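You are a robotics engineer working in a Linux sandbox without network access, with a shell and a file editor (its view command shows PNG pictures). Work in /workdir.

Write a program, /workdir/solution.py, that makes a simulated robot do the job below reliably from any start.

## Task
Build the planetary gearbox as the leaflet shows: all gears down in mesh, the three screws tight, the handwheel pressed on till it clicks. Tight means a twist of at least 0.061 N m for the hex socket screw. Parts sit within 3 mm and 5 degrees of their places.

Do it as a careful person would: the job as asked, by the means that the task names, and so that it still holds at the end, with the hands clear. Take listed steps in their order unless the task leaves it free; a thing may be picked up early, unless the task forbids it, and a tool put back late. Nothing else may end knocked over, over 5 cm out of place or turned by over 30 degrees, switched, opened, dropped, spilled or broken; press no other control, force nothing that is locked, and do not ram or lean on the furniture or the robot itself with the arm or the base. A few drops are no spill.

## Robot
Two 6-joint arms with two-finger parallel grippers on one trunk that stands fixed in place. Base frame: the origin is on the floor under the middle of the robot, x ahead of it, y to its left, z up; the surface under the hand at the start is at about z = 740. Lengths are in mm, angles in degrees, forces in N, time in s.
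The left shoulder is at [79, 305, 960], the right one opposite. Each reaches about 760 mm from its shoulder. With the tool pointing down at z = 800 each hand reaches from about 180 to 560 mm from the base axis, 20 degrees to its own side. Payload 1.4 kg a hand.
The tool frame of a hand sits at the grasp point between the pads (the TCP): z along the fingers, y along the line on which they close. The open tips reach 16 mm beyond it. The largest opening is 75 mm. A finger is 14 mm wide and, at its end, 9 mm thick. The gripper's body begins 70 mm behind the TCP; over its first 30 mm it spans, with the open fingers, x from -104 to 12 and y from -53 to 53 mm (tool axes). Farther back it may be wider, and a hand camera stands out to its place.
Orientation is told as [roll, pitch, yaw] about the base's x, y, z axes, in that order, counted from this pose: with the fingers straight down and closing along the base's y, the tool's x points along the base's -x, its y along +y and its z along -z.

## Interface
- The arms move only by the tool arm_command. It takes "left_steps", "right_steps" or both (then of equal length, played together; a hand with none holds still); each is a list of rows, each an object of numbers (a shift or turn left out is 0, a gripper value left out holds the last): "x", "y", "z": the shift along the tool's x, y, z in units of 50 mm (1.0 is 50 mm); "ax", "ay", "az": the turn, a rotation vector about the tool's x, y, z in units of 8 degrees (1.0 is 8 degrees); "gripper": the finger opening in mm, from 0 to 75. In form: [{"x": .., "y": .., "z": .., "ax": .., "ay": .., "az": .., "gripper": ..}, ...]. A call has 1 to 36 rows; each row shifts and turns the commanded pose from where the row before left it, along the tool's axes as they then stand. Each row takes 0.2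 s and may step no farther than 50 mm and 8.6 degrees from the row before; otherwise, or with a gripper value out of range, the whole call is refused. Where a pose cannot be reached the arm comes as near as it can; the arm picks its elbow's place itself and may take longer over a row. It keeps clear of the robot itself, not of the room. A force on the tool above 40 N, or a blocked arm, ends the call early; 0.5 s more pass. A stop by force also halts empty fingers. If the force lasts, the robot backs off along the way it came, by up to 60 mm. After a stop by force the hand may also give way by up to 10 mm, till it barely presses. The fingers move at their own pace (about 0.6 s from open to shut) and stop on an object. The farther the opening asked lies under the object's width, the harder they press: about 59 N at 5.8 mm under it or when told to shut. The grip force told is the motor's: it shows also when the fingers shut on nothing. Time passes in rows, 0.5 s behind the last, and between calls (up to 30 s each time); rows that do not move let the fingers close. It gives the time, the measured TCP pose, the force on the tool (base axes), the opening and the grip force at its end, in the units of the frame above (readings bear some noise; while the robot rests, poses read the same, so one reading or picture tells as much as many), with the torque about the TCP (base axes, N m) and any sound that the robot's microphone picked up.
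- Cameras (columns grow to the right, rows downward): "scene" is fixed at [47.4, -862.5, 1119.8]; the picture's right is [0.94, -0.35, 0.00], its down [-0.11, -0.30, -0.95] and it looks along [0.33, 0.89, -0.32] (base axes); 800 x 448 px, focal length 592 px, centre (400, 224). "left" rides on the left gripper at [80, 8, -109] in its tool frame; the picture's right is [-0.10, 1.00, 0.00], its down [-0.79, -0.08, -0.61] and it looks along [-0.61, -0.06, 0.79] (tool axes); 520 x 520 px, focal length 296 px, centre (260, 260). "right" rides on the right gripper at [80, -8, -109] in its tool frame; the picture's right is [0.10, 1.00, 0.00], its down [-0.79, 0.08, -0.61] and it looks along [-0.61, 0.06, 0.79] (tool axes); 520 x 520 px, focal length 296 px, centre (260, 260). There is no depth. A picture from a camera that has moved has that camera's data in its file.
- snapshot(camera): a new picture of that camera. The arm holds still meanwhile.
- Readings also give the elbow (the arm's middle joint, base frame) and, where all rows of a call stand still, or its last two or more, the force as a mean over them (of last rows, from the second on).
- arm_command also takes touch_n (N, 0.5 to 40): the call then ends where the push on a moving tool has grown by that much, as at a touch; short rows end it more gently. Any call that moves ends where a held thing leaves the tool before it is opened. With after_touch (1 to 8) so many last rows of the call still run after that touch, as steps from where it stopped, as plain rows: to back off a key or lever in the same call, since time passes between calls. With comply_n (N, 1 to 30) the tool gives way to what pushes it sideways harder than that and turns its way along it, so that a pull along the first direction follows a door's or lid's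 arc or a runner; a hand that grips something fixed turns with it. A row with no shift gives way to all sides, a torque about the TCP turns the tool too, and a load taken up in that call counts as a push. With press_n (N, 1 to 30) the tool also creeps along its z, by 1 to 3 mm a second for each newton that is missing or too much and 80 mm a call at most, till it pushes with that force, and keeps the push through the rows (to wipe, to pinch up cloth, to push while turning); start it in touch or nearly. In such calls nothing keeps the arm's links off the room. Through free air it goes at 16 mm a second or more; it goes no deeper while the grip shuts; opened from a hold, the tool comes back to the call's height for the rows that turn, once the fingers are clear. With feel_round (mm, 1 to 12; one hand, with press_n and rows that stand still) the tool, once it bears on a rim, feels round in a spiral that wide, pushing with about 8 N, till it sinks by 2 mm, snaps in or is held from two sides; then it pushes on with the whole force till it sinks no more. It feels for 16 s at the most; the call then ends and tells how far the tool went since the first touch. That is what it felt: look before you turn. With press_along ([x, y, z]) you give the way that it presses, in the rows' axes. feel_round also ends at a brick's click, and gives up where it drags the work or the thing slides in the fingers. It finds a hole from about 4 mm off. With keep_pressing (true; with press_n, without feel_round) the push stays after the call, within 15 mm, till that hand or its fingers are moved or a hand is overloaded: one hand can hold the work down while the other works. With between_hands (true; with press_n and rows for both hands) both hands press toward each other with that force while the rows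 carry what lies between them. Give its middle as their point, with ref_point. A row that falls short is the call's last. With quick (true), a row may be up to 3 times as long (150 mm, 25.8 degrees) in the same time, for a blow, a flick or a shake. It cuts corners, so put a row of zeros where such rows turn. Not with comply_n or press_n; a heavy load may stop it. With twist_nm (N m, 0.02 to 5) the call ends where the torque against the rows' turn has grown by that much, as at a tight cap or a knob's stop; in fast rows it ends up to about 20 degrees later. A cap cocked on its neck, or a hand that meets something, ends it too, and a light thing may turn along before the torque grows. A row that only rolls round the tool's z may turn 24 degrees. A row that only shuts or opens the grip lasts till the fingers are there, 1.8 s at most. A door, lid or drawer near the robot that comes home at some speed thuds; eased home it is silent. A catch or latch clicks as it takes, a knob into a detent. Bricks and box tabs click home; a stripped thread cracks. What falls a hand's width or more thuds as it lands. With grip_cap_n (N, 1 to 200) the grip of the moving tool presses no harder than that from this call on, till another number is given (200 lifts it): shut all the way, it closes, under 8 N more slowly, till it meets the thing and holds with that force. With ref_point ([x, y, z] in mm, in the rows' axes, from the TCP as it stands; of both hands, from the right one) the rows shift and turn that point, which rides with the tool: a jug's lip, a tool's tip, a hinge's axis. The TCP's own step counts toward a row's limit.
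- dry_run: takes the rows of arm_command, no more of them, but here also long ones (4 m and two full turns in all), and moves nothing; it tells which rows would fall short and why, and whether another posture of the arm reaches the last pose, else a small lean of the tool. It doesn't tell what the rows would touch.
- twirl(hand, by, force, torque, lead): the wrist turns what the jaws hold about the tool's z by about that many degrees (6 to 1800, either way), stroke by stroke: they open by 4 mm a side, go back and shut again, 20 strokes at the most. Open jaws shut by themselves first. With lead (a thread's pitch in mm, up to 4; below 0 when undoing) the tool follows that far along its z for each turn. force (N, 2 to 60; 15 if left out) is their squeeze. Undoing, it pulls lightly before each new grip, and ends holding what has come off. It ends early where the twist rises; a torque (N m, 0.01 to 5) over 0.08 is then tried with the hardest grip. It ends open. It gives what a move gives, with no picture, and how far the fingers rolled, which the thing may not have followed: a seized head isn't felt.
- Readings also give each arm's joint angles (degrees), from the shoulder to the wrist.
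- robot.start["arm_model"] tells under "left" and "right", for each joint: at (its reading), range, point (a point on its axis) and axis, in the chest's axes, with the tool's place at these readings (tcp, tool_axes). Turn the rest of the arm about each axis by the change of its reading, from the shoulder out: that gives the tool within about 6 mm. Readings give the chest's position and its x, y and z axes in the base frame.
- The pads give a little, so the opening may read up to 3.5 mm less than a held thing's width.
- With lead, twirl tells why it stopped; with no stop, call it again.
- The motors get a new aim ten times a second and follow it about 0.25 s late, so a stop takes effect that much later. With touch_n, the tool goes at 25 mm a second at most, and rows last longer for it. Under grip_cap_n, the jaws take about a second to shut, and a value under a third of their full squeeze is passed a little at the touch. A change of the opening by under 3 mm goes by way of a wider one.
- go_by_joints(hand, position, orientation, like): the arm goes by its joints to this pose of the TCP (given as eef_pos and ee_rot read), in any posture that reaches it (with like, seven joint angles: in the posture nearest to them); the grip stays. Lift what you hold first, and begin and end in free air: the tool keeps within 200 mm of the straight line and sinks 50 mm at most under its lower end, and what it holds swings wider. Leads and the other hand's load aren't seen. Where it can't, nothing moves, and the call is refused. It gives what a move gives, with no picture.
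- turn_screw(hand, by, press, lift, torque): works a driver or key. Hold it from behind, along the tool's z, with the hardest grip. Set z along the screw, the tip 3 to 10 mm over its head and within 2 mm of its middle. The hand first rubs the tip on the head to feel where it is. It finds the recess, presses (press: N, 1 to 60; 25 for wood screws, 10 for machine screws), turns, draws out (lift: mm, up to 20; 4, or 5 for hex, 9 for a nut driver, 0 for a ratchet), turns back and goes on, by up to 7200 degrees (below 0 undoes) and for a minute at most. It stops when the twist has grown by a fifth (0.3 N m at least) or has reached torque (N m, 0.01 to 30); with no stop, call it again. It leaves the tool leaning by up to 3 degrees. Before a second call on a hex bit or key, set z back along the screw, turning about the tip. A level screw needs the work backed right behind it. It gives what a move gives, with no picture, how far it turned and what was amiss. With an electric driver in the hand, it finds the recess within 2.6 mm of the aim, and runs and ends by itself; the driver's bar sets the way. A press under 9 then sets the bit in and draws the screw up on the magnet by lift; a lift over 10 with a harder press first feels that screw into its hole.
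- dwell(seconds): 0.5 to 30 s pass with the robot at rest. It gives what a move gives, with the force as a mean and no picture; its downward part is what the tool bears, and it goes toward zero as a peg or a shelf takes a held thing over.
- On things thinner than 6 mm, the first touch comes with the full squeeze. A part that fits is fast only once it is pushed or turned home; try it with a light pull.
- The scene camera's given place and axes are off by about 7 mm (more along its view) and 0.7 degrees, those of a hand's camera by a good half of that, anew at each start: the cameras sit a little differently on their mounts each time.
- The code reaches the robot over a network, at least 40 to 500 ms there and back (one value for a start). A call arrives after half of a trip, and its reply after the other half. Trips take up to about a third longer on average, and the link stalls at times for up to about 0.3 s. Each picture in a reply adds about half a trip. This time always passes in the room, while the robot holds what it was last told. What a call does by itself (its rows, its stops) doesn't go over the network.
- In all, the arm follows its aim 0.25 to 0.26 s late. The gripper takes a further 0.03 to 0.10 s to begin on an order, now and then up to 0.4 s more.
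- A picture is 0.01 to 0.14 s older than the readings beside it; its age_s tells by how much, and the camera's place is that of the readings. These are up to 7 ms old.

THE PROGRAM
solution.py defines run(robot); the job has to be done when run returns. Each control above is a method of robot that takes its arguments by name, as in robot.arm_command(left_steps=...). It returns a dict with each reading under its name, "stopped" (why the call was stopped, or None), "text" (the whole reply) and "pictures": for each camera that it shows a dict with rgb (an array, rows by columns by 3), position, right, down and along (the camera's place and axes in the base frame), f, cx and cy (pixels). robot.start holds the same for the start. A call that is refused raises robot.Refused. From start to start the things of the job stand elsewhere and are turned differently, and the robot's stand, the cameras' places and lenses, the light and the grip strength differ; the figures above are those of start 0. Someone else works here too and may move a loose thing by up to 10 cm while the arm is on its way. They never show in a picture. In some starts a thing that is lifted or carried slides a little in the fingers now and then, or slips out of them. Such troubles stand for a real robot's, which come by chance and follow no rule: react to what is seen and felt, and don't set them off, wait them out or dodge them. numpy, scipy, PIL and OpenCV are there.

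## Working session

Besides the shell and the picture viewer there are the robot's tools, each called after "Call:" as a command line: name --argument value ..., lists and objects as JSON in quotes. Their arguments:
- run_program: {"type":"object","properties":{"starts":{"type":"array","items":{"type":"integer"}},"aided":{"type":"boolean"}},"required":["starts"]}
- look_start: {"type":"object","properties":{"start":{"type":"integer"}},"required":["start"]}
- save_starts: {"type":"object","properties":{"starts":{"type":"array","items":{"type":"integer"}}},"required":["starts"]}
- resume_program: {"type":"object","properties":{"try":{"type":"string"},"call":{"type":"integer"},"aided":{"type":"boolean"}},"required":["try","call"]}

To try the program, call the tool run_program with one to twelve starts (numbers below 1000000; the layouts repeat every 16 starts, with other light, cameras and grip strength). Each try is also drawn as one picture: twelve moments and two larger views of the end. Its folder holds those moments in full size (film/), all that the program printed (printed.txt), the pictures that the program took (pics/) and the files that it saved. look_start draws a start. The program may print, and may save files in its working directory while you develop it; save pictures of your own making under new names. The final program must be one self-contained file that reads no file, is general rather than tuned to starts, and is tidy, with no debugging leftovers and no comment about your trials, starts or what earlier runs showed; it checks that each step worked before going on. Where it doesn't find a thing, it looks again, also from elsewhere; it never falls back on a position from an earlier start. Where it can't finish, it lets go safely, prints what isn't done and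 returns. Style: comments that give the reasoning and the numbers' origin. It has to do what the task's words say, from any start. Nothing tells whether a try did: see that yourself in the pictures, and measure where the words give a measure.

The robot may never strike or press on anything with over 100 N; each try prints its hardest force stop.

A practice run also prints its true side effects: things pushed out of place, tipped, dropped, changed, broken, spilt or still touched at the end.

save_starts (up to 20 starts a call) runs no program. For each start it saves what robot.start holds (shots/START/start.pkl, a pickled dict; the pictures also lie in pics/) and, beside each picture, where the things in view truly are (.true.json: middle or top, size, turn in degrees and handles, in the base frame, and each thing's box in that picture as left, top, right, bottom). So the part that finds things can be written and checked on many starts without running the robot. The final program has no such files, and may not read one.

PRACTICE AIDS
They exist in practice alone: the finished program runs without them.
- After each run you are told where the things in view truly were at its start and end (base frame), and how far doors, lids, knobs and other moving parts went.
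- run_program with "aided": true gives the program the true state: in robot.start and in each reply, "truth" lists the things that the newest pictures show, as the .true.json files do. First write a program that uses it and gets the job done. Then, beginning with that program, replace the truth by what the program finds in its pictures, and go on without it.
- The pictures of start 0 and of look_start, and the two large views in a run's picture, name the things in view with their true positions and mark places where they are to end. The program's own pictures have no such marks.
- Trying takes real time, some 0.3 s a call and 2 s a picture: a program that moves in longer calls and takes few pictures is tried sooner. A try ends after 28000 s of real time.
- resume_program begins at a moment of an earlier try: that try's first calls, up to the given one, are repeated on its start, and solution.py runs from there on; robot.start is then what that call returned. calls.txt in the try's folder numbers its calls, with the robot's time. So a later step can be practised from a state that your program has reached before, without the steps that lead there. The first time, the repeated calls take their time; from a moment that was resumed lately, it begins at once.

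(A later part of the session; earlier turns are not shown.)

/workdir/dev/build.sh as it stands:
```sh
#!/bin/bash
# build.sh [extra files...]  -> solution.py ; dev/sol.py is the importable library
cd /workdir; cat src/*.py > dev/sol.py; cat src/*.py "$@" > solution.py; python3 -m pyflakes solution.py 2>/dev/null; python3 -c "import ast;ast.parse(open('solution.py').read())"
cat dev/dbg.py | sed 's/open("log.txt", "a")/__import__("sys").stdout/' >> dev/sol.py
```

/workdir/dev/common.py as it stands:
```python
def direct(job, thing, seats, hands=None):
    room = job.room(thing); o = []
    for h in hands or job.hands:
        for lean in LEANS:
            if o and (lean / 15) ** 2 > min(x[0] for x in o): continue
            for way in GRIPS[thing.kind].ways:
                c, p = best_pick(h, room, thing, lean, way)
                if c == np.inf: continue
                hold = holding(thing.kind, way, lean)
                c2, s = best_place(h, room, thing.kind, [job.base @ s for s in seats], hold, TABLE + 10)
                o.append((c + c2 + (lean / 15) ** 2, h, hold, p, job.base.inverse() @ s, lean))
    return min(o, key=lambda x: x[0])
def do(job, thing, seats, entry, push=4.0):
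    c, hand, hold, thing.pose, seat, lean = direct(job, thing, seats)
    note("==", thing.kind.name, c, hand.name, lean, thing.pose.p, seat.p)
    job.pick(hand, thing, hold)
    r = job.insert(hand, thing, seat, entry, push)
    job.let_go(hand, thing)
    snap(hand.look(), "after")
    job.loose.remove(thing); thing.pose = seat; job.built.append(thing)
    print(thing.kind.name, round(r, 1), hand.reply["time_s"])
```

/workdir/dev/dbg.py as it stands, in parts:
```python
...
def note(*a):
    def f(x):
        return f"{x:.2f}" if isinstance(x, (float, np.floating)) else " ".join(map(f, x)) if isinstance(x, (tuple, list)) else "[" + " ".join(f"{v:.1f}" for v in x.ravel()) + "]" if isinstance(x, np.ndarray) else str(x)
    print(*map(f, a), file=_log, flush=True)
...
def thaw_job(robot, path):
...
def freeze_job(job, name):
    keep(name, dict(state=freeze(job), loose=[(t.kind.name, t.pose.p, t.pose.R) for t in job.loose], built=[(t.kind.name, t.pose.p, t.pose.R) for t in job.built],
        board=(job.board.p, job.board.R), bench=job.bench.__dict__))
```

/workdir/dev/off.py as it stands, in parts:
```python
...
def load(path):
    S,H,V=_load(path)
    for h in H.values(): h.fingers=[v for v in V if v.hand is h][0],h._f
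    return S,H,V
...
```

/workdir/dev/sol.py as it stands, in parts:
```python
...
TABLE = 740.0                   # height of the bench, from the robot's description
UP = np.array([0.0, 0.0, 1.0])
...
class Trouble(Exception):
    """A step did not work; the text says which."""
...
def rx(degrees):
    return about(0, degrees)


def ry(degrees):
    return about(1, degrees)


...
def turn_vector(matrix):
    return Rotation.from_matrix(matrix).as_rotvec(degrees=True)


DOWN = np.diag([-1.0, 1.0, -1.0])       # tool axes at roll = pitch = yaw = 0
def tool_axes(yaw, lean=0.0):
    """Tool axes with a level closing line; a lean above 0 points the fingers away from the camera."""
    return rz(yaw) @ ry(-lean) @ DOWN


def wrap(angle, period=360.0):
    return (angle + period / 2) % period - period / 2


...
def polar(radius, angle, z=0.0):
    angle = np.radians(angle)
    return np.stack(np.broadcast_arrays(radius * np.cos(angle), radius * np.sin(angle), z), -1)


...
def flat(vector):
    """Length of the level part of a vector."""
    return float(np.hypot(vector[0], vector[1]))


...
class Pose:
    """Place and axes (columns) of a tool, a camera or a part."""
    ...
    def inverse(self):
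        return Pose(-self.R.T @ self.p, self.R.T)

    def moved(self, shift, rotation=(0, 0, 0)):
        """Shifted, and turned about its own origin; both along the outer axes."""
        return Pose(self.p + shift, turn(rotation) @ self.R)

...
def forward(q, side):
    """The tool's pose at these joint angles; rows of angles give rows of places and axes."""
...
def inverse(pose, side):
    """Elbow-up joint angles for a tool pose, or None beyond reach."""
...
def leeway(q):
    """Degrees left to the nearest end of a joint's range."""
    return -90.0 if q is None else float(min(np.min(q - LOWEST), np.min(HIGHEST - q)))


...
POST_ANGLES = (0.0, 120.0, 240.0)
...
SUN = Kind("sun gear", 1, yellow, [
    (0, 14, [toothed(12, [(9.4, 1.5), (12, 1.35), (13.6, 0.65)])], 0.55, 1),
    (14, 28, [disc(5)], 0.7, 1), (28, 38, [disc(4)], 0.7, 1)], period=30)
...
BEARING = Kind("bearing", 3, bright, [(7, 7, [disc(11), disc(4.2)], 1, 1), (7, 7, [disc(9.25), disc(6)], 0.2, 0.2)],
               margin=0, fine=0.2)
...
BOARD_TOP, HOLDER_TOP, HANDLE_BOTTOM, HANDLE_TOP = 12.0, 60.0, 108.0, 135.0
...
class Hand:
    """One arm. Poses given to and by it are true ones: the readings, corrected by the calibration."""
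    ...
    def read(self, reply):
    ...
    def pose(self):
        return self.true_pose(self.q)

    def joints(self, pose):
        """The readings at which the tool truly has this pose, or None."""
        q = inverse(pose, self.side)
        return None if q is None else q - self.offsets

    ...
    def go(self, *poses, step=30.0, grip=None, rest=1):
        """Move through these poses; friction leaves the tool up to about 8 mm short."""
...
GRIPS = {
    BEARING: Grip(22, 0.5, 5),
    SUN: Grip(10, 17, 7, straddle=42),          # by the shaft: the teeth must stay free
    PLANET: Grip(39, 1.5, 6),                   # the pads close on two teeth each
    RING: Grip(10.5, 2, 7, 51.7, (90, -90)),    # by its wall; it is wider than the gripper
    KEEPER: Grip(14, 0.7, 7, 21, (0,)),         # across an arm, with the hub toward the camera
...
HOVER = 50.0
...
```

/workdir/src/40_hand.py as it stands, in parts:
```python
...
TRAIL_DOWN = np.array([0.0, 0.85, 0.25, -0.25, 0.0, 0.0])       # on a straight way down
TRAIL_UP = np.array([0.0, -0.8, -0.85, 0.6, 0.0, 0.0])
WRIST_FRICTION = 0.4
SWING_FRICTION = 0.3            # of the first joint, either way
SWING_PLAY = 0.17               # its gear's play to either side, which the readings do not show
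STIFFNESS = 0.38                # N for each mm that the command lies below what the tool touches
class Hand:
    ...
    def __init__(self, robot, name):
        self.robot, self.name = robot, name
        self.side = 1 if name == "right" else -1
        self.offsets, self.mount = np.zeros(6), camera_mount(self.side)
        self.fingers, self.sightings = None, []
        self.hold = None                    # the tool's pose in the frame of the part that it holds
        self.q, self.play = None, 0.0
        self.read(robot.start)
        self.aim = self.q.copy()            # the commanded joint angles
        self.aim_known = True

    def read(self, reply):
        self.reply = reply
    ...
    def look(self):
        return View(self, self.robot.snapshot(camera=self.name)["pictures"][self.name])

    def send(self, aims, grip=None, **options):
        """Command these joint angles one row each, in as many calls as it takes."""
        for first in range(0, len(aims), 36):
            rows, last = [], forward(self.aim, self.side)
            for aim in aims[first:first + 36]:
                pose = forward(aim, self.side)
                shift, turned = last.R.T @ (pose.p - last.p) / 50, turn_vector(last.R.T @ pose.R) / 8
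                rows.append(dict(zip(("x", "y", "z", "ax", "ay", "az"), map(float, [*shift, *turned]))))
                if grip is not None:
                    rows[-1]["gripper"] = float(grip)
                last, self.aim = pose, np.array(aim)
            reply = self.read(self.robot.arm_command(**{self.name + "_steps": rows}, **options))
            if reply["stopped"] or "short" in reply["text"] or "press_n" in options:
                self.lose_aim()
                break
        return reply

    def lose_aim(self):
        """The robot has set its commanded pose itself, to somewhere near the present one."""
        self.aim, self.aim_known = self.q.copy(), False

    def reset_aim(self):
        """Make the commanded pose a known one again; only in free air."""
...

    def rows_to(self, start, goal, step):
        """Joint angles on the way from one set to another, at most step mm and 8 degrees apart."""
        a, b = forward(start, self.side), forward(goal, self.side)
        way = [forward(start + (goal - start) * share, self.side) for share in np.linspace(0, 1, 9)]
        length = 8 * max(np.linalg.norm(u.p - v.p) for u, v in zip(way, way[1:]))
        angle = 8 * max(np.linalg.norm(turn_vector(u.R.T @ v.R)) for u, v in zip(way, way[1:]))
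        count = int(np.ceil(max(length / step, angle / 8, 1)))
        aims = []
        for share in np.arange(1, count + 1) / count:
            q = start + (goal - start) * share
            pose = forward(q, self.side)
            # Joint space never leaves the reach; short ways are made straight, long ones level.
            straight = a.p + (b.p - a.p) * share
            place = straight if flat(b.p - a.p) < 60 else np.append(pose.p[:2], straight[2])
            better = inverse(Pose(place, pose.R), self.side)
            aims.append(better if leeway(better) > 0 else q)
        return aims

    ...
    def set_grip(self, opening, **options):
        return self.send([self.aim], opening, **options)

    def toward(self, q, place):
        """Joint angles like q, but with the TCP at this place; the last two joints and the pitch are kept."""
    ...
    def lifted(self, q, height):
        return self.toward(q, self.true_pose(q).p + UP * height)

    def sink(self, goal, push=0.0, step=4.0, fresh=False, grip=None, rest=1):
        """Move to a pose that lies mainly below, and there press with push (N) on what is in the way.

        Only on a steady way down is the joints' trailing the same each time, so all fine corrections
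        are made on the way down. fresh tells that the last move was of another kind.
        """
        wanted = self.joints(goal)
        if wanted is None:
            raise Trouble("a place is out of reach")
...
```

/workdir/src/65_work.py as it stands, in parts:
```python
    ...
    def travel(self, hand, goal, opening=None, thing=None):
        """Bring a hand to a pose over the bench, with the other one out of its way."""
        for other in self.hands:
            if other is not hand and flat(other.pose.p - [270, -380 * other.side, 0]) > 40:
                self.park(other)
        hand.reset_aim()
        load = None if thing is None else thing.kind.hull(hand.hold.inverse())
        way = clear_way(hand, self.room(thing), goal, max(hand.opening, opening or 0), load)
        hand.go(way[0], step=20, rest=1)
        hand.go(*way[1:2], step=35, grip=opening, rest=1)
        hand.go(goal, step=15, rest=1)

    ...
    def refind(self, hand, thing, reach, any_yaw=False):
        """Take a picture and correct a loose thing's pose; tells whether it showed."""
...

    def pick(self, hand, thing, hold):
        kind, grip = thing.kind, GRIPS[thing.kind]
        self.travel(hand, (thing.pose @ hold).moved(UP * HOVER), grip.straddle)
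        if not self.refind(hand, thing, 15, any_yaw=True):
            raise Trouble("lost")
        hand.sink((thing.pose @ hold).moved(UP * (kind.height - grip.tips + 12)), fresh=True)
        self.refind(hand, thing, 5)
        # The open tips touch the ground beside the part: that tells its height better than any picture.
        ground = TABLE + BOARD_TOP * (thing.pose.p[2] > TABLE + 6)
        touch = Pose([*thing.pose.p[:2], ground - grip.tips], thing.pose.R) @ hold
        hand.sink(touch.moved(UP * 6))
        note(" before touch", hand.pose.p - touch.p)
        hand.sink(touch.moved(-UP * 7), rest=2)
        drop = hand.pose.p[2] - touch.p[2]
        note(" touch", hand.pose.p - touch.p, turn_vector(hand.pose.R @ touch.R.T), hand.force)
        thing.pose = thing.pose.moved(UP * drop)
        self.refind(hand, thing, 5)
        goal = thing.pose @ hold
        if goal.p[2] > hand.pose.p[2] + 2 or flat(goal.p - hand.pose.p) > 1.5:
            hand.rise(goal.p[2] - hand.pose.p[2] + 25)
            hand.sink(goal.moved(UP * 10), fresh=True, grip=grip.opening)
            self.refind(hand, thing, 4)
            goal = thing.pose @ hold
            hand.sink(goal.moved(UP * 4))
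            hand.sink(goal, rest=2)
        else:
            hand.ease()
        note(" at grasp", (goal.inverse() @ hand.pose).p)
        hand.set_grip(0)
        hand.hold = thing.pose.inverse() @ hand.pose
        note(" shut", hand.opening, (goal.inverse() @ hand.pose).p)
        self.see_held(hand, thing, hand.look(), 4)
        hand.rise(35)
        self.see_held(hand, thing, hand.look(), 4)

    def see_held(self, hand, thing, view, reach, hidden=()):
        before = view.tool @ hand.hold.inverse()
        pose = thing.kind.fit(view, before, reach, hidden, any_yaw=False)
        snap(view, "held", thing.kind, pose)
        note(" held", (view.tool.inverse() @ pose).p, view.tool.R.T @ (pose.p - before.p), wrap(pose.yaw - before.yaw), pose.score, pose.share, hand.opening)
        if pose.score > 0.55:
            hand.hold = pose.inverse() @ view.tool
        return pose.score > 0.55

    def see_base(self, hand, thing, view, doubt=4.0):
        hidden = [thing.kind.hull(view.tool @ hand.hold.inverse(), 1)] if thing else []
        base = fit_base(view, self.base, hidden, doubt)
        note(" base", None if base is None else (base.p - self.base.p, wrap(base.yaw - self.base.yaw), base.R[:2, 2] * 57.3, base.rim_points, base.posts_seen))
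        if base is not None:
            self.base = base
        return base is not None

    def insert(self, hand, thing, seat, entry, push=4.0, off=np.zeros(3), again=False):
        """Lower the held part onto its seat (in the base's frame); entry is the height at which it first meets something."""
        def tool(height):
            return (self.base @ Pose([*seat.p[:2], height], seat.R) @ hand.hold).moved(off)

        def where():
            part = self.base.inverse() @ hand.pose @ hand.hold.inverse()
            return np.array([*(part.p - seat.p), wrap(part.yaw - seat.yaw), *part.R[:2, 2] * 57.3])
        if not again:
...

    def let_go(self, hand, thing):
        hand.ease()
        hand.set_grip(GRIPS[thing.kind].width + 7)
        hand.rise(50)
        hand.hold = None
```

View /workdir/start0/pics/000_scene.png

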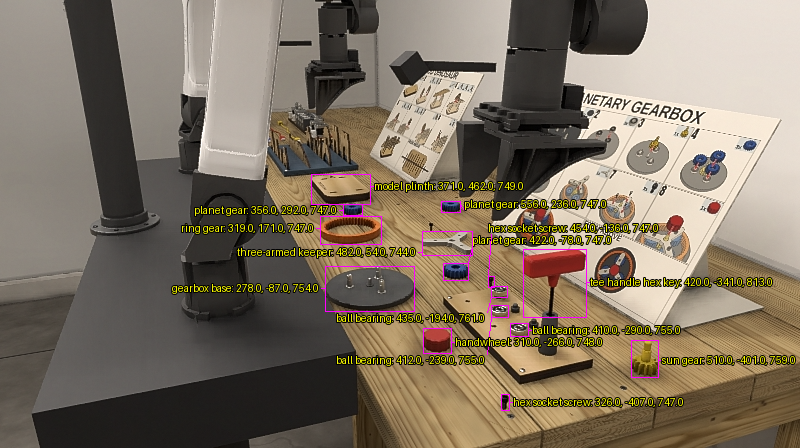

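```bash
cd /workdir; cat runs/013*/printed.txt | head -50; cat runs/013*/calls.txt | sed -n '60,110p' | cut -c1-200; python3 - <<'E'
import json,glob
for f in sorted(glob.glob('/workdir/shots/0/pics/*.true.json')):
    d=json.load(open(f)); d=d if isinstance(d,list) else d['things']
    for t in d: print({k:v for k,v in t.items() if k!='box'})
    break
E
```

```text
0 [ 0.06 -0.14  0.04 -0.21  0.04  0.07] 114.2
1 [ 0.01  0.18 -0.3   0.    0.03 -0.08] 118.3
2 [-0.03  0.01 -0.05 -0.07  0.02 -0.22] 122.4
dwell [ 0.05  0.24 -0.01 -0.35 -0.07 -0.04] 209.2
still calls [ 0.22  0.01 -0.15 -0.17 -0.07  0.03] 222.2
updown [-0.26 -0.03  0.59 -0.88 -0.06  0.06] 260.3
reset [-0.03  0.04  0.01 -0.38  0.04  0.08] 265.3
0.004 [-0.48 10.05 -0.15] 14.400000000000002
0.014 [ 3.01 48.79 -0.17] 50.4
60 103.5 s arm_command
61 103.7 s snapshot
62 105.7 s arm_command
63 105.8 s snapshot
64 105.7 s arm_command
65 106.6 s go_by_joints
66 110.1 s arm_command
67 114.2 s arm_command
68 118.3 s arm_command
69 122.4 s arm_command
70 143.1 s dwell
71 163.7 s dwell
72 184.4 s dwell
73 205.1 s dwell
74 209.2 s arm_command
75 210.0 s arm_command
76 210.9 s arm_command
77 211.8 s arm_command
78 212.7 s arm_command
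79 213.6 s arm_command
80 214.5 s arm_command
81 215.4 s arm_command
82 216.3 s arm_command
83 217.2 s arm_command
84 218.1 s arm_command
85 222.2 s arm_command
86 223.9 s arm_command
87 229.0 s arm_command
88 230.7 s arm_command
89 235.8 s arm_command
90 237.5 s arm_command
91 242.6 s arm_command
92 244.3 s arm_command
93 249.4 s arm_command
94 251.1 s arm_command
95 256.2 s arm_command
96 260.3 s arm_command
97 261.2 s go_by_joints
98 265.3 s arm_command
99 273.2 s arm_command
100 281.1 s arm_command
101 289.0 s arm_command
102 296.9 s arm_command
{'name': 'gearbox base', 'centre': [278.0, -87.0, 754.0], 'size': [132.0, 132.0, 28.0], 'yaw': -42.0, 'tilt': 0, 'foot_top_z': [740.0, 768.0]}
{'name': 'ball bearing', 'centre': [435.0, -194.0, 761.0], 'size': [22.0, 22.0, 7.0], 'yaw': -90.0, 'tilt': 0, 'foot_top_z': [758.0, 765.0]}
{'name': 'planet gear', 'centre': [556.0, 236.0, 747.0], 'size': [39.0, 39.0, 14.0], 'yaw': 148.0, 'tilt': 0, 'foot_top_z': [740.0, 754.0]}
{'name': 'ball bearing', 'centre': [412.0, -239.0, 755.0], 'size': [22.0, 22.0, 7.0], 'yaw': -126.0, 'tilt': 0, 'foot_top_z': [752.0, 759.0]}
{'name': 'planet gear', 'centre': [356.0, 292.0, 747.0], 'size': [39.0, 39.0, 14.0], 'yaw': -170.0, 'tilt': 0, 'foot_top_z': [740.0, 754.0]}
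{'name': 'ball bearing', 'centre': [410.0, -290.0, 755.0], 'size': [22.0, 22.0, 7.0], 'yaw': -114.0, 'tilt': 0, 'foot_top_z': [752.0, 759.0]}
{'name': 'planet gear', 'centre': [422.0, -78.0, 747.0], 'size': [39.0, 39.0, 14.0], 'yaw': 123.0, 'tilt': 0, 'foot_top_z': [740.0, 754.0]}
{'name': 'sun gear', 'centre': [510.0, -401.0, 759.0], 'size': [27.0, 27.0, 38.0], 'yaw': 83.0, 'tilt': 0, 'foot_top_z': [740.0, 778.0]}
{'name': 'ring gear', 'centre': [319.0, 171.0, 747.0], 'size': [114.0, 114.0, 15.0], 'yaw': -108.0, 'tilt': 0, 'foot_top_z': [740.0, 755.0]}
{'name': 'three-armed keeper', 'centre': [482.0, 54.0, 744.0], 'size': [96.0, 85.0, 8.0], 'yaw': -51.0, 'tilt': 0, 'foot_top_z': [740.0, 748.0]}
{'name': 'hex socket screw', 'centre': [454.0, -136.0, 747.0], 'size': [8.0, 8.0, 15.0], 'yaw': 66.0, 'tilt': 0, 'foot_top_z': [740.0, 755.0]}
{'name': 'hex socket screw', 'centre': [467.0, 129.0, 747.0], 'size': [8.0, 8.0, 15.0], 'yaw': -154.0, 'tilt': 0, 'foot_top_z': [740.0, 755.0]}
{'name': 'hex socket screw', 'centre': [326.0, -407.0, 747.0], 'size': [8.0, 8.0, 15.0], 'yaw': 27.0, 'tilt': 0, 'foot_top_z': [740.0, 755.0]}
{'name': 'handwheel', 'centre': [310.0, -266.0, 748.0], 'size': [34.0, 34.0, 16.0], 'yaw': 153.0, 'tilt': 0, 'foot_top_z': [740.0, 756.0]}
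{'name': 'tee handle hex key', 'centre': [420.0, -341.0, 813.0], 'size': [72.0, 20.0, 122.0], 'yaw': 0.0, 'tilt': 1, 'foot_top_z': [751.0, 875.0]}
{'name': 'model plinth', 'centre': [371.0, 462.0, 749.0], 'size': [190.0, 104.0, 18.0], 'yaw': -90.0, 'tilt': 0, 'foot_top_z': [740.0, 758.0]}
```

```bash
cd /workdir; cat > dev/r3.py <<'E'
def run(robot):
    h = Hand(robot, "right")
    P = Pose([330, -90, 850], tool_axes(35) @ rx(2) @ ry(3)); h.go(P); q0 = h.joints(P)
    def raw(rows):
        h.read(robot.arm_command(right_steps=rows))
    def rep(tag):
        print(tag, h.pose.p - P.p, h.q - q0)
    u = P.R.T @ UP / 50
    def row(d): return dict(zip("xyz", map(float, u * d)))
    up, down = [row(10)] * 4 + [{}], [row(-2)] * 20 + [{}]
    for k in range(6):
        raw(up + down); rep("one call")
    for k in range(6):
        raw(up); raw(down); rep("two calls")
    for k in range(6):
        raw([{"z": -.2}] * 4 + [{}]); raw([{"z": .04}] * 20 + [{}]); rep("pure z")
    for k in range(6):
        raw([row(2)] * 20 + [{}]); raw(down); rep("mirror")
    print(h.reply["text"])
E
dev/build.sh dev/dbg.py dev/r3.py
```

```text
(no output)
```

Call:
run_program --starts '[32]'

```text
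start 32: the program ran to its end; ended at 145 s after 43 calls; force stops 0; side effects: none; picture: runs/014_start32/film.png
truly, at the start (base frame, mm): gearbox base middle [278.0, -87.0, 754.0], turned -42.0 degrees; ball bearing middle [435.0, -194.0, 761.0], turned -90.0 degrees; planet gear middle [556.0, 236.0, 747.0], turned 148.0 degrees; ball bearing middle [412.0, -239.0, 755.0], turned -126.0 degrees; planet gear middle [356.0, 292.0, 747.0], turned -170.0 degrees; ball bearing middle [410.0, -290.0, 755.0], turned -114.0 degrees; planet gear middle [422.0, -78.0, 747.0], turned 123.0 degrees; sun gear middle [510.0, -401.0, 759.0], turned 83.0 degrees; ring gear middle [319.0, 171.0, 747.0], turned -108.0 degrees; three-armed keeper middle [482.0, 54.0, 744.0], turned -51.0 degrees; hex socket screw middle [454.0, -136.0, 747.0], turned 66.0 degrees; hex socket screw middle [467.0, 129.0, 747.0], turned -154.0 degrees; hex socket screw middle [326.0, -407.0, 747.0], turned 27.0 degrees; handwheel middle [310.0, -266.0, 748.0], turned 153.0 degrees; tee handle hex key middle [420.0, -341.0, 813.0], turned 0.0 degrees; planetary gearbox leaflet middle [667.0, -130.0, 873.0], turned -88.0 degrees
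truly, at the end (base frame, mm): gearbox base middle [278.0, -87.0, 754.0], turned -42.0 degrees; ball bearing middle [435.0, -194.0, 761.0], turned -90.0 degrees; planet gear middle [556.0, 236.0, 747.0], turned 148.0 degrees; ball bearing middle [412.0, -239.0, 755.0], turned -126.0 degrees; planet gear middle [356.0, 292.0, 747.0], turned -170.0 degrees; ball bearing middle [410.0, -290.0, 755.0], turned -114.0 degrees; planet gear middle [422.0, -78.0, 747.0], turned 123.0 degrees; sun gear middle [510.0, -401.0, 759.0], turned 83.0 degrees; ring gear middle [319.0, 171.0, 747.0], turned -108.0 degrees; three-armed keeper middle [482.0, 54.0, 744.0], turned -51.0 degrees; hex socket screw middle [454.0, -136.0, 747.0], turned 66.0 degrees; hex socket screw middle [326.0, -407.0, 747.0], turned 27.0 degrees; handwheel middle [310.0, -266.0, 748.0], turned 153.0 degrees; tee handle hex key middle [420.0, -341.0, 813.0], turned 0.0 degrees; planetary gearbox leaflet middle [667.0, -130.0, 873.0], turned -88.0 degrees
one call [ 28.96 -55.39  23.1 ] [-10.45  -3.83   0.22   2.58  -0.99  -4.28]
one call [ 28.86 -55.39  23.1 ] [-10.44  -3.84   0.25   2.57  -0.99  -4.27]
one call [ 28.86 -55.39  23.1 ] [-10.4   -3.85   0.26   2.56  -0.89  -4.23]
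one call [ 28.96 -55.19  23.2 ] [-10.38  -3.81   0.18   2.61  -0.89  -4.21]
one call [ 28.96 -55.19  23.2 ] [-10.37  -3.82   0.19   2.6   -0.89  -4.3 ]
one call [ 28.96 -55.19  23.2 ] [-10.37  -3.82   0.19   2.6   -0.89  -4.3 ]
two calls [ 31.27 -52.59 -14.9 ] [-10.2   -0.42   4.04  -5.05  -0.9   -4.04]
two calls [ 30.07 -51.79 -16.  ] [-10.    -0.45   4.37  -5.34  -0.9   -3.94]
two calls [ 29.57 -50.89 -17.5 ] [-9.86 -0.31  4.52 -5.63 -0.91 -3.7 ]
two calls [ 30.18 -49.99 -22.1 ] [-9.79  0.33  4.64 -6.39 -0.91 -3.62]
two calls [ 29.68 -49.59 -25.1 ] [-9.7   0.58  5.   -6.99 -0.92 -3.54]
two calls [ 29.28 -48.79 -24.  ] [-9.57  0.48  4.88 -6.77 -0.92 -3.4 ]
pure z [ 28.38 -48.38 -27.  ] [-9.46  0.66  5.34 -7.42 -0.92 -3.29]
pure z [ 28.28 -48.28 -26.8 ] [-9.44  0.72  5.21 -7.25 -0.92 -3.27]
pure z [ 27.4  -47.67 -29.9 ] [-9.25  0.86  5.76 -8.03 -0.83 -3.08]
pure z [ 28.12 -47.24 -28.9 ] [-9.25  0.83  5.53 -7.87 -0.83 -3.05]
pure z [ 26.79 -47.96 -29.2 ] [-9.25  0.66  5.91 -7.98 -0.83 -3.02]
pure z [ 27.52 -47.6  -28.4 ] [-9.25  0.73  5.58 -7.72 -0.83 -3.08]
mirror [ 27.1  -47.88 -29.1 ] [-9.25  0.71  5.81 -7.92 -0.83 -3.12]
mirror [ 27.51 -47.85 -29.  ] [-9.28  0.77  5.68 -7.86 -0.83 -3.14]
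mirror [ 27.92 -47.62 -29.4 ] [-9.28  0.9   5.56 -7.87 -0.83 -3.14]
mirror [ 28.05 -47.61 -29.1 ] [-9.28  0.89  5.5  -7.8  -0.83 -3.2 ]
mirror [ 27.6  -47.77 -29.8 ] [-9.28  0.97  5.58 -7.86 -0.83 -3.11]
mirror [ 28.25 -47.5  -30.3 ] [-9.28  0.97  5.66 -8.14 -0.83 -3.2 ]
time_s: 144.8
left_eef_pos: [273.4, 21.5, 958.7]
left_ee_rot: [-0.1, -0.6, -0.3]
left_force: [-0.3, 0.5, -0.3]
left_moment: [-0.03, 0.01, 0.01]
left_opening: 74.9
left_finger_force: 0.1
left_joint angles: [47.5, 23.4, 0.0, 81.0, 75.1, 90.4, 47.2]
left_elbow: [141.7, 205.4, 1200.3]
right_eef_pos: [358.3, -137.6, 819.7]
right_ee_rot: [-1.0, 1.6, 28.8]
right_force: [-0.3, -0.3, 1.4]
right_moment: [0.01, 0.07, 0.02]
right_opening: 75.1
right_finger_force: 0.1
right_joint angles: [29.0, 34.3, 0.0, 97.8, 49.6, 91.0, 0.3]
right_elbow: [208.7, -217.0, 1177.1]
right joints allow a turn about the tool's z of: [120.0, -20.0]
chest position: [-0.1, -0.0, 960.0]
chest axes: [[1.0, 0.0, 0.0], [0.0, 1.0, 0.0], [0.0, 0.0, 1.0]]
```

```bash
cd /workdir; python3 - <<'E'
import pickle,glob
for s in sorted(int(p.split('/')[1]) for p in glob.glob('shots/*/start.pkl')):
    r=pickle.load(open(f'shots/{s}/start.pkl','rb')); print(s,r['left_eef_pos'],r['right_eef_pos'],r['left_ee_rot'])
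E
head -5 runs/014_start32/calls.txt; ls runs/014_start32 runs/014_start32/film
```

```text
0 [307.2, 377.2, 957.4] [320.9, -352.0, 957.5] [0.1, 0.4, 0.1]
1 [271.7, 37.8, 957.2] [332.9, -209.8, 956.2] [-0.1, -0.7, -0.3]
2 [324.5, 83.7, 956.5] [272.7, -575.9, 957.6] [0.2, -0.4, -0.2]
3 [312.6, 242.8, 956.3] [297.3, -404.8, 953.4] [0.3, -0.5, -0.1]
4 [273.8, 21.3, 990.0] [306.1, -246.8, 997.5] [-0.3, -0.8, -0.2]
5 [313.9, 116.4, 956.4] [309.7, -539.6, 957.5] [0.2, -0.4, -0.1]
6 [266.1, 68.4, 1013.9] [352.5, -174.0, 957.7] [0.2, -0.5, -0.2]
7 [308.3, 124.5, 957.8] [305.4, -135.1, 957.7] [-0.5, 0.0, -0.3]
8 [271.8, -15.2, 959.6] [293.6, -263.4, 990.2] [-0.5, 0.0, -0.3]
9 [298.3, 402.0, 955.9] [375.6, -261.6, 958.0] [0.5, 0.2, 0.3]
10 [313.5, 119.5, 982.7] [349.3, -183.5, 957.9] [0.2, -0.5, -0.2]
11 [336.2, 205.1, 956.7] [279.5, -442.1, 954.3] [-0.6, -0.2, -0.1]
12 [309.9, 120.9, 956.8] [257.0, -472.6, 1000.0] [-0.5, -0.1, -0.3]
13 [265.1, 60.4, 986.1] [304.5, -137.4, 957.5] [-0.6, 0.1, -0.4]
14 [274.3, 25.9, 956.4] [327.2, -217.5, 956.8] [0.5, -0.3, -0.5]
15 [321.8, 227.9, 1001.5] [288.8, -422.4, 954.4] [-0.5, -0.2, -0.1]
1 2.9 s arm_command
2 3.8 s arm_command
3 4.7 s arm_command
4 5.6 s arm_command
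5 6.4 s arm_command
runs/014_start32:
calls.txt
film
film.png
log.txt
pics
printed.txt
solution.py

runs/014_start32/film:
00_0s.png
01_14s.png
02_27s.png
03_34s.png
04_47s.png
05_60s.png
06_73s.png
07_86s.png
08_106s.png
09_116s.png
10_135s.png
11_145s.png
```

View /workdir/runs/014_start32/film.png

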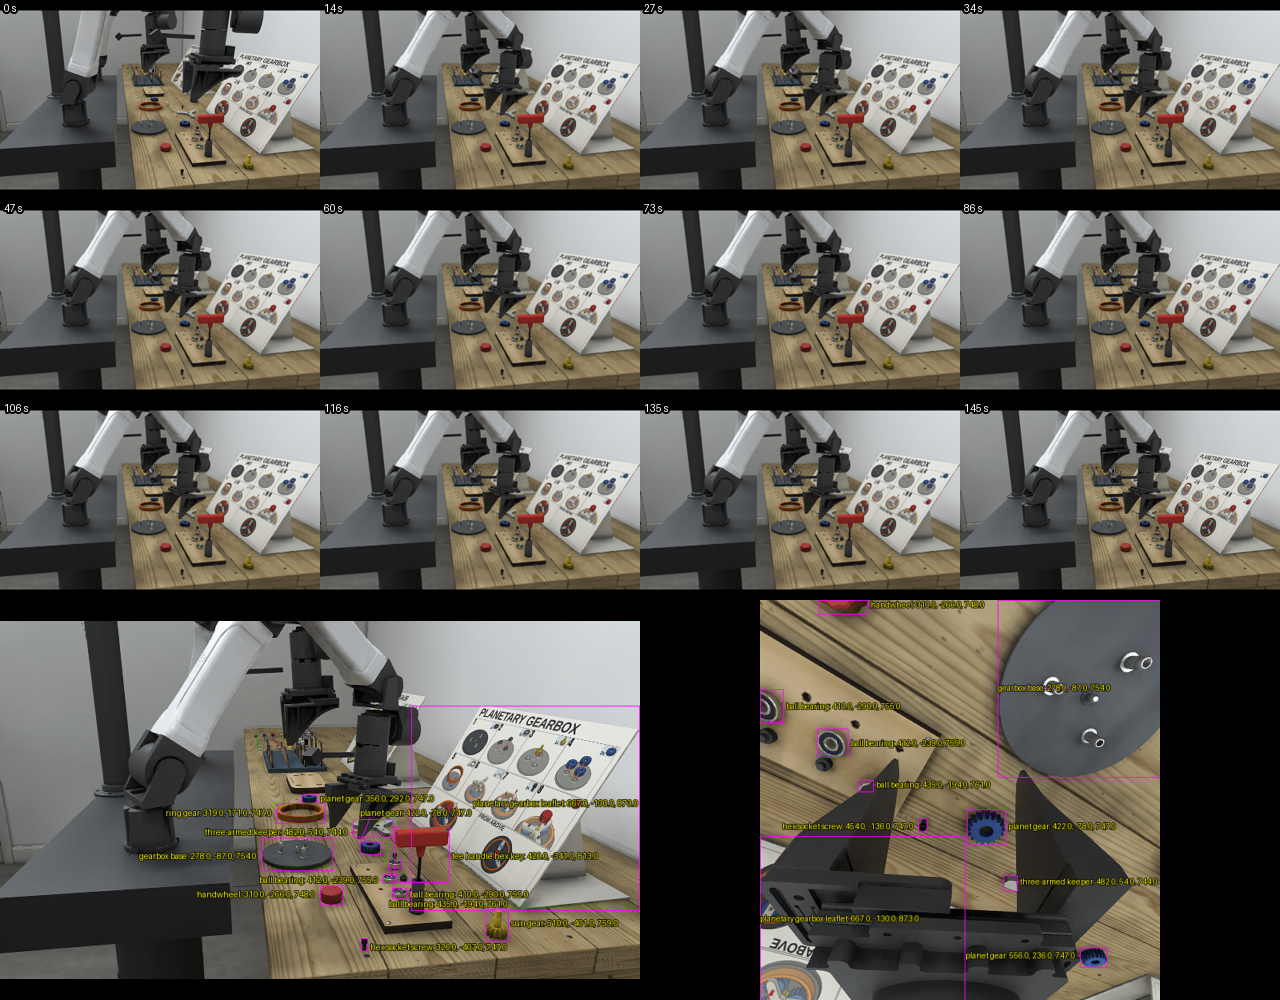

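```bash
cd /workdir
python3 - <<'E'
import re
s=open('src/40_hand.py').read()
a=s.index('    def lose_aim(self):'); b=s.index('    def rows_to(')
s=s[:a]+'''    def jump(self, aim):
        """Command joint angles outright; rows only add to the last command, so their errors pile up."""
        pose = forward(aim, self.side)
        angles = Rotation.from_matrix(pose.R @ DOWN).as_euler("xyz", degrees=True)
        try:
            self.read(self.robot.go_by_joints(hand=self.name, position=pose.p.tolist(), orientation=angles.tolist(),
                                              like=np.insert(aim, 2, 0).tolist()))
            self.aim = np.array(aim)
        except self.robot.Refused:
            note("jump refused", aim)
            self.send(self.rows_to(self.aim, aim, 15.0))

'''+s[b:]
s=s.replace('''                self.lose_aim()
                break''','''                self.aim = self.q.copy()        # the robot has set its commanded pose to the measured one
                note("  cut", reply["stopped"], [line[:200] for line in reply["text"].split("\\n") if "short" in line])
                break''')
s=s.replace('''        self.aim_known = True

    def read''','''        self.trail = TRAIL_DOWN             # how far they lay beyond the readings after the last way down
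        self.touching = False

    def read''')
a=s.index('    def sink(self')
s=s[:a]+'''    def descend(self, goal, beyond=0.0, push=0.0, height=32.0, grip=None):
        """Come straight down to a pose, go on beyond it, and press with push (N) on what is in the way.

        The joints stick and slip in short moves. Only on a long, steady way down do they trail by the
        same amount each time, so each correction is made by going up and coming down again.
        """
        wanted = self.joints(goal)
        if leeway(wanted) < 0:
            raise Trouble("a place is out of reach")
        if self.touching:
            self.rise(goal.p[2] + height / 2 - self.pose.p[2])
        aim = self.lifted(wanted, height)
        aim[0] = self.q[0] + self.play if abs(aim[0] - self.q[0]) < 1 else aim[0]
        for joint in (4, 5):
            error = wanted[joint] - self.q[joint]
            aim[joint] = wanted[joint] + np.sign(error) * WRIST_FRICTION if abs(error) > 0.4 else self.q[joint]
        self.jump(aim)
        # What the wrist's last joints still lack is made up for by the others.
        wanted[4:] = self.q[4:]
        wanted = self.toward(wanted, goal.p)
        swing = wanted[0] - self.q[0]
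        trail = self.trail.copy()
        trail[0] = np.sign(swing) * (SWING_FRICTION + SWING_PLAY) if abs(swing) > 0.03 else self.play
        heights = np.concatenate([np.arange(height - 4, 8, -4.0), np.arange(8, -beyond, -2.0), [-beyond],
                                  -beyond - np.linspace(0, push / STIFFNESS, 1 + int(push))[1:]])
        aims = [self.lifted(wanted, z) + trail for z in heights]
        self.send(aims + aims[-1:] * 2, grip)
        self.touching = push > 0
        if not self.touching:
            self.trail = (self.aim - self.q) * [0, 1, 1, 1, 0, 0]

    def press_on(self, depth, step=3.0):
        """Lower the command further, straight down."""
        self.touching = True
        aims = self.rows_to(self.aim, self.lifted(self.aim, -depth), step)
        return self.send(aims + aims[-1:] * 2)

    def rise(self, height, step=10.0, grip=None):
        """Go straight up from where the tool stands."""
        level = self.q + TRAIL_UP + [self.play, 0, 0, 0, 0, 0]
        aims = self.rows_to(self.aim, level, 15.0)
        self.touching = False
        return self.send(aims + self.rows_to(level, self.lifted(level, max(height, 1)), step), grip)

    def ease(self):
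        """Take the push off, without moving."""
        aim = self.q + 0.5 * self.trail + [self.play, 0, 0, 0, 0, 0]
        return self.send(self.rows_to(self.aim, aim, 10.0))
'''
open('src/40_hand.py','w').write(s)

s=open('src/65_work.py').read()
s=s.replace("        hand.reset_aim()\n","        hand.trail = TRAIL_DOWN\n")
a=s.index('    def pick(self'); b=s.index('    def see_held')
s=s[:a]+'''    def pick(self, hand, thing, hold):
        kind, grip = thing.kind, GRIPS[thing.kind]
        self.travel(hand, (thing.pose @ hold).moved(UP * HOVER), grip.straddle)
        if not self.refind(hand, thing, 15, any_yaw=True):
            raise Trouble("lost")
        ground = TABLE + BOARD_TOP * (thing.pose.p[2] > TABLE + 6)

        def touch():
            return Pose([*thing.pose.p[:2], ground - grip.tips], thing.pose.R) @ hold
        hand.descend(touch().moved(UP * 12))
        note(" trial", hand.pose.p - touch().p, hand.trail)
        self.refind(hand, thing, 5)
        # The open tips touch the ground beside the part: that tells its height better than any picture.
        hand.descend(touch(), beyond=3, push=2, height=40)
        drop = hand.pose.p[2] - touch().p[2]
        note(" touch", hand.pose.p - touch().p, turn_vector(hand.pose.R @ touch().R.T), hand.force)
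        thing.pose = thing.pose.moved(UP * drop)
        self.refind(hand, thing, 5)
        goal = thing.pose @ hold
        if goal.p[2] > hand.pose.p[2] + 2 or flat(goal.p - hand.pose.p) > 2:
            hand.descend(goal)
        else:
            hand.ease()
        note(" at grasp", (goal.inverse() @ hand.pose).p)
        hand.set_grip(0)
        hand.hold = thing.pose.inverse() @ hand.pose
        note(" shut", hand.opening, (goal.inverse() @ hand.pose).p)
        hand.rise(35)
        self.see_held(hand, thing, hand.look(), 5)

'''+s[b:]
a=s.index('    def insert(self'); b=s.index('    def let_go')
s=s[:a]+'''    def insert(self, hand, thing, seat, entry, push=4.0):
        """Lower the held part onto its seat (in the base's frame); entry is the height at which it first meets something."""
        def tool(height):
            return self.base @ Pose([*seat.p[:2], height], seat.R) @ hand.hold

        def where():
            part = self.base.inverse() @ hand.pose @ hand.hold.inverse()
            return np.array([*(part.p - seat.p), wrap(part.yaw - seat.yaw), *part.R[:2, 2] * 57.3])

        def check(doubt):
            view = hand.look()
            self.see_base(hand, thing, view, doubt)
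            self.see_held(hand, thing, view, 3)
        self.travel(hand, tool(entry + 40), thing=thing)
        check(6)
        hand.descend(tool(entry + 4))
        note(" @ trial", where(), hand.trail)
        check(2)
        for attempt in range(3):
            hand.descend(tool(entry), beyond=3, push=2)
            note(" @ in", where(), hand.force)
            for _ in range(3):
                z = where()[2]
                hand.press_on(np.clip(z, 0, 10) + 2)
                note(" @ on", where(), hand.force)
                if where()[2] > z - 1.5:
                    break
            check(3)
            note(" @ down", where(), hand.force)
            if where()[2] < 2:
                break
        return where()[2]

'''+s[b:]
open('src/65_work.py','w').write(s)
s=open('dev/common.py').read()
s+='''
def start(robot, path):
    cv2.setNumThreads(1)
    job = thaw_job(robot, path)
    for h in job.hands: h.jump(h.q)
    return job
def first(job, kind):
    return min([t for t in job.loose if t.kind is kind], key=lambda t: flat(t.pose.p - job.base.p))
def free_posts(job, kind):
    return [a for a in POST_ANGLES if not any(t.kind is kind and flat(t.pose.p - polar(30, a)) < 5 for t in job.built)]
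'''
open('dev/common.py','w').write(s)
E
cat > dev/r2.py <<'E'
def run(robot):
    job = start(robot, "/workdir/runs/009_start32/stock.pkl")
    for k in range(3):
        do(job, first(job, BEARING), [Pose(polar(30, a, 10.7)) for a in free_posts(job, BEARING)], 28)
    do(job, first(job, SUN), [Pose([0, 0, 10])], 28)
    freeze_job(job, "stock")
E
dev/build.sh dev/dbg.py dev/common.py dev/r2.py
```

```text
(no output)
```

Call:
resume_program --try "009_start32" --call 64

```text
start 32: the program ran to its end; ended at 321 s after 140 calls; force stops 1, the hardest at 40 N; side effects: none; picture: runs/015_start32/film.png
truly, at the start (base frame, mm): gearbox base middle [278.0, -87.0, 754.0], turned -42.0 degrees; ball bearing middle [435.0, -194.0, 761.0], turned -90.0 degrees; planet gear middle [556.0, 236.0, 747.0], turned 148.0 degrees; ball bearing middle [412.0, -239.0, 755.0], turned -126.0 degrees; planet gear middle [356.0, 292.0, 747.0], turned -170.0 degrees; ball bearing middle [410.0, -290.0, 755.0], turned -114.0 degrees; planet gear middle [422.0, -78.0, 747.0], turned 123.0 degrees; sun gear middle [510.0, -401.0, 759.0], turned 83.0 degrees; ring gear middle [319.0, 171.0, 747.0], turned -108.0 degrees; three-armed keeper middle [482.0, 54.0, 744.0], turned -51.0 degrees; hex socket screw middle [454.0, -136.0, 747.0], turned 66.0 degrees; hex socket screw middle [467.0, 129.0, 747.0], turned -154.0 degrees; hex socket screw middle [326.0, -407.0, 747.0], turned 27.0 degrees; handwheel middle [310.0, -266.0, 748.0], turned 153.0 degrees; tee handle hex key middle [420.0, -341.0, 813.0], turned 0.0 degrees; planetary gearbox leaflet middle [667.0, -130.0, 873.0], turned -88.0 degrees
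truly, at the end (base frame, mm): gearbox base middle [278.0, -87.0, 754.0], turned -42.0 degrees; ball bearing middle [298.0, -64.0, 754.0], turned -57.0 degrees; planet gear middle [556.0, 236.0, 747.0], turned 148.0 degrees; ball bearing middle [249.0, -80.0, 754.0], turned -62.0 degrees; planet gear middle [356.0, 292.0, 747.0], turned -170.0 degrees; ball bearing middle [287.0, -115.0, 754.0], turned -128.0 degrees; planet gear middle [422.0, -78.0, 747.0], turned 123.0 degrees; sun gear middle [284.0, -74.0, 772.0], turned 119.0 degrees; ring gear middle [319.0, 171.0, 747.0], turned -108.0 degrees; three-armed keeper middle [482.0, 54.0, 744.0], turned -51.0 degrees; hex socket screw middle [454.0, -136.0, 747.0], turned 66.0 degrees; hex socket screw middle [467.0, 129.0, 747.0], turned -154.0 degrees; hex socket screw middle [326.0, -407.0, 747.0], turned 27.0 degrees; handwheel middle [310.0, -266.0, 748.0], turned 153.0 degrees; model plinth middle [371.0, 462.0, 749.0], turned -90.0 degrees; tee handle hex key middle [420.0, -341.0, 813.0], turned 0.0 degrees
bearing 0.3 156.1
bearing 0.2 208.1
bearing -0.5 252.5
sun gear 11.0 320.9
```

```bash
cd /workdir; grep -v '#' runs/015*/log.txt | cut -c1-150
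```

```text
== bearing 0.00 right 0 [421.4 -204.4 752.0] [30.0 0.0 10.7]
 refind bearing [-1.9 1.0 0.0] 0.00 0.89 1.00
 board [3.3 -0.4 0.0] -0.34 0.54 0.25
 trial [0.6 1.2 11.7] [0.0 0.6 0.6 -0.4 0.0 0.0]
 refind bearing [-1.5 0.5 0.0] 0.00 0.82 1.00
 board [-5.2 -4.8 0.0] -1.00 0.00 0.17
 touch [-1.8 -0.3 -1.3] [0.2 0.3 -0.2] [-1.7 -1.4 4.5]
 refind bearing [0.1 0.3 0.0] 0.00 0.76 1.00
 board [-5.2 -4.8 0.0] -1.00 0.00 0.16
 at grasp [0.3 -0.4 0.3]
 shut 19.90 [0.9 -0.5 0.7]
 held [-1.7 -0.1 15.8] [-0.8 -0.6 -0.0] 0.00 0.77 0.78 19.90
 base [-0.3 0.8 1.1] -0.14 [0.1 -0.2] 74 2
 held [-1.8 -0.2 15.8] [-0.1 -0.1 -0.0] 0.00 0.73 0.78 19.90
 @ trial [0.4 1.4 20.0 0.4 0.0 -0.2] [0.0 0.6 0.3 -0.1 0.0 -0.0]
 base [-0.6 -0.2 -0.5] -0.07 [0.2 -0.2] 68 2
 held [-1.9 -0.3 15.8] [-0.0 -0.1 -0.0] 0.00 0.76 0.78 19.90
 @ in [-1.0 -0.3 9.7 0.2 -0.2 -0.1] [1.0 0.5 1.6]
 @ on [-1.1 -0.4 0.1 0.2 0.1 -0.1] [-0.3 0.8 3.8]
 @ on [-1.1 -0.4 -0.1 0.2 0.1 -0.1] [-0.2 0.4 5.1]
 base [-0.6 0.1 -0.4] 0.26 [0.4 -0.4] 74 2
 held [-1.9 -0.2 15.8] [0.0 0.1 0.0] 0.00 0.59 0.78 19.90
 @ down [-0.8 -0.8 0.3 -0.1 0.1 0.1] [-0.2 0.4 5.1]
== bearing 0.02 right 0 [393.1 -247.7 752.0] [-15.0 26.0 10.7]
 refind bearing [-2.6 0.0 0.0] 0.00 0.91 1.00
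 board [-1.7 -0.4 0.0] 0.01 0.52 0.96
 trial [0.8 0.2 11.1] [-0.0 0.5 0.6 -0.3 -0.0 0.0]
 refind bearing [-0.2 -0.2 0.0] 0.00 0.85 1.00
 board [0.1 -0.3 0.0] 0.16 0.50 0.60
 touch [-0.2 0.2 -1.3] [-0.1 -0.0 -0.2] [0.9 0.3 5.5]
 refind bearing [0.2 0.4 0.0] 0.00 0.82 1.00
 board [-0.3 -0.0 0.0] 0.25 0.55 0.45
 at grasp [0.5 -0.1 -0.2]
 shut 20.10 [0.5 -0.2 -0.1]
 held [-1.4 -0.0 16.6] [-0.9 -0.3 0.0] 0.00 0.79 0.78 20.10
 base [0.9 -0.2 0.7] 0.01 [0.3 -0.2] 81 2
 held [-1.5 -0.0 16.6] [-0.1 -0.0 0.0] 0.00 0.81 0.78 20.10
 @ trial [-1.1 -0.0 20.7 -0.4 0.3 -0.2] [0.0 0.7 0.2 -0.3 -0.0 -0.0]
 base [-0.9 -0.3 -0.1] -0.57 [0.5 -0.1] 85 1
 held [-1.5 -0.1 16.6] [-0.1 -0.1 0.0] 0.00 0.83 0.78 20.10
 @ in [1.1 1.7 17.1 0.6 -0.2 -0.1] [0.0 -0.6 9.0]
 @ on [0.9 1.6 16.1 0.6 -0.2 0.1] [-2.1 -1.2 16.2]
 base [-0.0 0.1 -1.5] 0.51 [0.4 -0.3] 82 2
 held [-1.5 -0.1 16.6] [0.0 0.0 -0.0] 0.00 0.83 0.78 20.10
 @ down [1.2 1.7 17.7 0.1 -0.1 0.2] [-2.1 -1.2 16.2]
 @ in [-0.5 -0.8 9.2 -0.3 0.3 0.3] [-1.1 1.4 1.2]
 @ on [-0.6 -0.9 1.6 -0.3 0.3 0.3] [0.5 1.3 6.7]
 @ on [-0.6 -0.9 1.3 -0.3 0.3 0.3] [-0.8 -0.6 9.0]
 base [-0.1 0.2 1.2] -0.53 [0.5 -0.2] 79 1
 held [-1.6 -0.1 16.6] [-0.1 -0.0 -0.0] 0.00 0.66 0.78 20.10
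 @ down [-0.8 -1.3 0.2 0.3 0.2 0.2] [-0.8 -0.6 9.0]
== bearing 3.33 right -14 [390.3 -299.2 752.0] [-15.0 -26.0 10.7]
 refind bearing [-2.6 -0.7 0.0] 0.00 0.94 1.00
 board [0.1 -1.1 0.0] -0.42 0.72 0.30
 trial [-1.2 -0.5 10.4] [-0.0 0.5 0.3 -0.4 0.0 0.0]
 refind bearing [-0.2 -0.1 0.0] 0.00 0.83 1.00
 board [-0.6 -0.2 0.0] -0.16 0.60 0.27
 touch [1.1 0.1 -0.1] [0.1 -0.4 -0.5] [0.4 -0.1 5.1]
 refind bearing [-0.0 0.2 0.0] 0.00 0.84 1.00
 board [-0.3 0.1 0.0] -0.15 0.50 0.32
 at grasp [-0.5 -0.7 -0.6]
  cut stopped in row 1 (right hand): the force on the tool passed its limit at 40 N (the readings are from after the stop); the commanded pose is now 
 shut 20.70 [-0.6 -3.6 -1.4]
 held [-1.2 0.0 18.7] [-1.2 -3.9 -0.2] 0.00 0.82 0.85 21.70
 base [-1.2 -0.1 1.5] 0.39 [0.3 0.1] 90 1
 held [-1.3 0.1 18.7] [-0.1 0.1 -0.0] 0.00 0.87 0.85 21.70
 @ trial [-0.6 1.1 20.7 -0.1 0.4 -0.3] [0.0 0.5 0.5 -0.6 0.0 -0.0]
 base [-0.8 0.0 -0.7] -0.01 [0.5 -0.0] 89 1
 held [-1.3 0.1 18.7] [-0.0 -0.0 -0.0] 0.00 0.87 0.85 21.70
 @ in [0.1 -0.8 10.0 -0.3 -0.0 0.1] [0.3 0.6 0.8]
 @ on [0.1 -0.9 -0.6 -0.3 -0.1 0.2] [-0.7 0.3 2.8]
 @ on [0.2 -0.9 -0.8 -0.3 -0.1 0.2] [0.5 -0.4 4.5]
 base [-0.1 -0.1 -0.3] 0.28 [0.4 0.0] 79 1
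 held [-1.4 0.1 18.7] [-0.0 0.0 -0.0] 0.00 0.77 0.85 21.70
 @ down [0.3 -0.8 -0.5 -0.6 -0.1 0.1] [0.5 -0.4 4.5]
== sun gear 0.09 right 0 [482.6 -412.0 740.0] [0.0 -0.0 10.0]
 refind sun gear [2.6 -1.8 0.0] 14.49 0.89 1.00
 trial [0.1 0.8 11.7] [0.0 0.8 0.3 -0.3 0.0 -0.0]
 refind sun gear [-0.9 -0.9 0.0] -0.51 0.86 1.00
 touch [0.7 -0.7 -1.1] [0.2 -0.1 0.4] [-1.1 0.9 4.1]
 refind sun gear [-0.0 0.1 0.0] -0.18 0.87 1.00
 at grasp [-1.6 -0.6 0.0]
 shut 8.30 [-1.3 -0.1 0.8]
 held [0.8 0.0 32.2] [-0.5 0.0 0.0] 0.52 0.83 0.56 8.30
 base [3.2 0.7 0.1] -0.03 [0.2 -0.1] 87 2
 held [0.9 -0.2 32.2] [0.1 -0.2 -0.0] 0.23 0.80 0.56 8.30
 @ trial [-0.2 -0.4 22.5 -0.1 0.2 -0.2] [-0.0 0.8 0.4 -0.6 -0.0 -0.0]
 base [-1.1 -0.4 -0.6] 0.17 [0.3 -0.2] 88 2
 held [1.0 -0.3 32.2] [0.1 -0.1 -0.0] -1.95 0.81 0.57 8.30
 @ in [0.8 1.1 11.0 0.2 0.1 -0.2] [-0.3 -0.4 4.0]
 @ on [0.9 1.0 10.1 0.3 0.2 -0.2] [-1.0 -0.4 10.8]
 base [0.2 -0.0 -0.8] -0.14 [0.3 -0.3] 91 2
 held [0.9 -0.2 32.2] [-0.1 0.1 0.0] 1.49 0.82 0.56 8.30
 @ down [0.8 1.3 10.9 1.9 0.2 -0.0] [-1.0 -0.4 10.8]
 @ in [0.2 -1.4 11.6 -0.4 -0.0 -0.1] [-0.9 0.7 4.2]
 @ on [0.5 -1.1 10.7 -0.4 -0.0 -0.2] [-1.4 0.1 12.4]
 base [-0.6 0.6 -0.5] 0.14 [0.4 -0.2] 83 2
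 held [0.9 -0.2 32.2] [-0.0 -0.0 -0.0] -0.34 0.81 0.56 8.30
 @ down [0.4 -2.0 11.2 -0.9 -0.1 -0.2] [-1.4 0.1 12.4]
 @ in [1.0 0.9 12.2 -0.4 -0.0 -0.1] [1.2 0.4 5.7]
 @ on [0.9 0.8 11.2 -0.3 0.1 -0.1] [0.1 -2.0 12.1]
 base [-0.0 -0.2 0.3] -0.07 [0.4 -0.3] 83 2
 held [0.9 -0.1 32.2] [-0.0 0.1 0.0] -0.28 0.81 0.56 8.30
 @ down [1.2 1.0 11.0 -0.6 0.1 -0.0] [0.1 -2.0 12.1]
```

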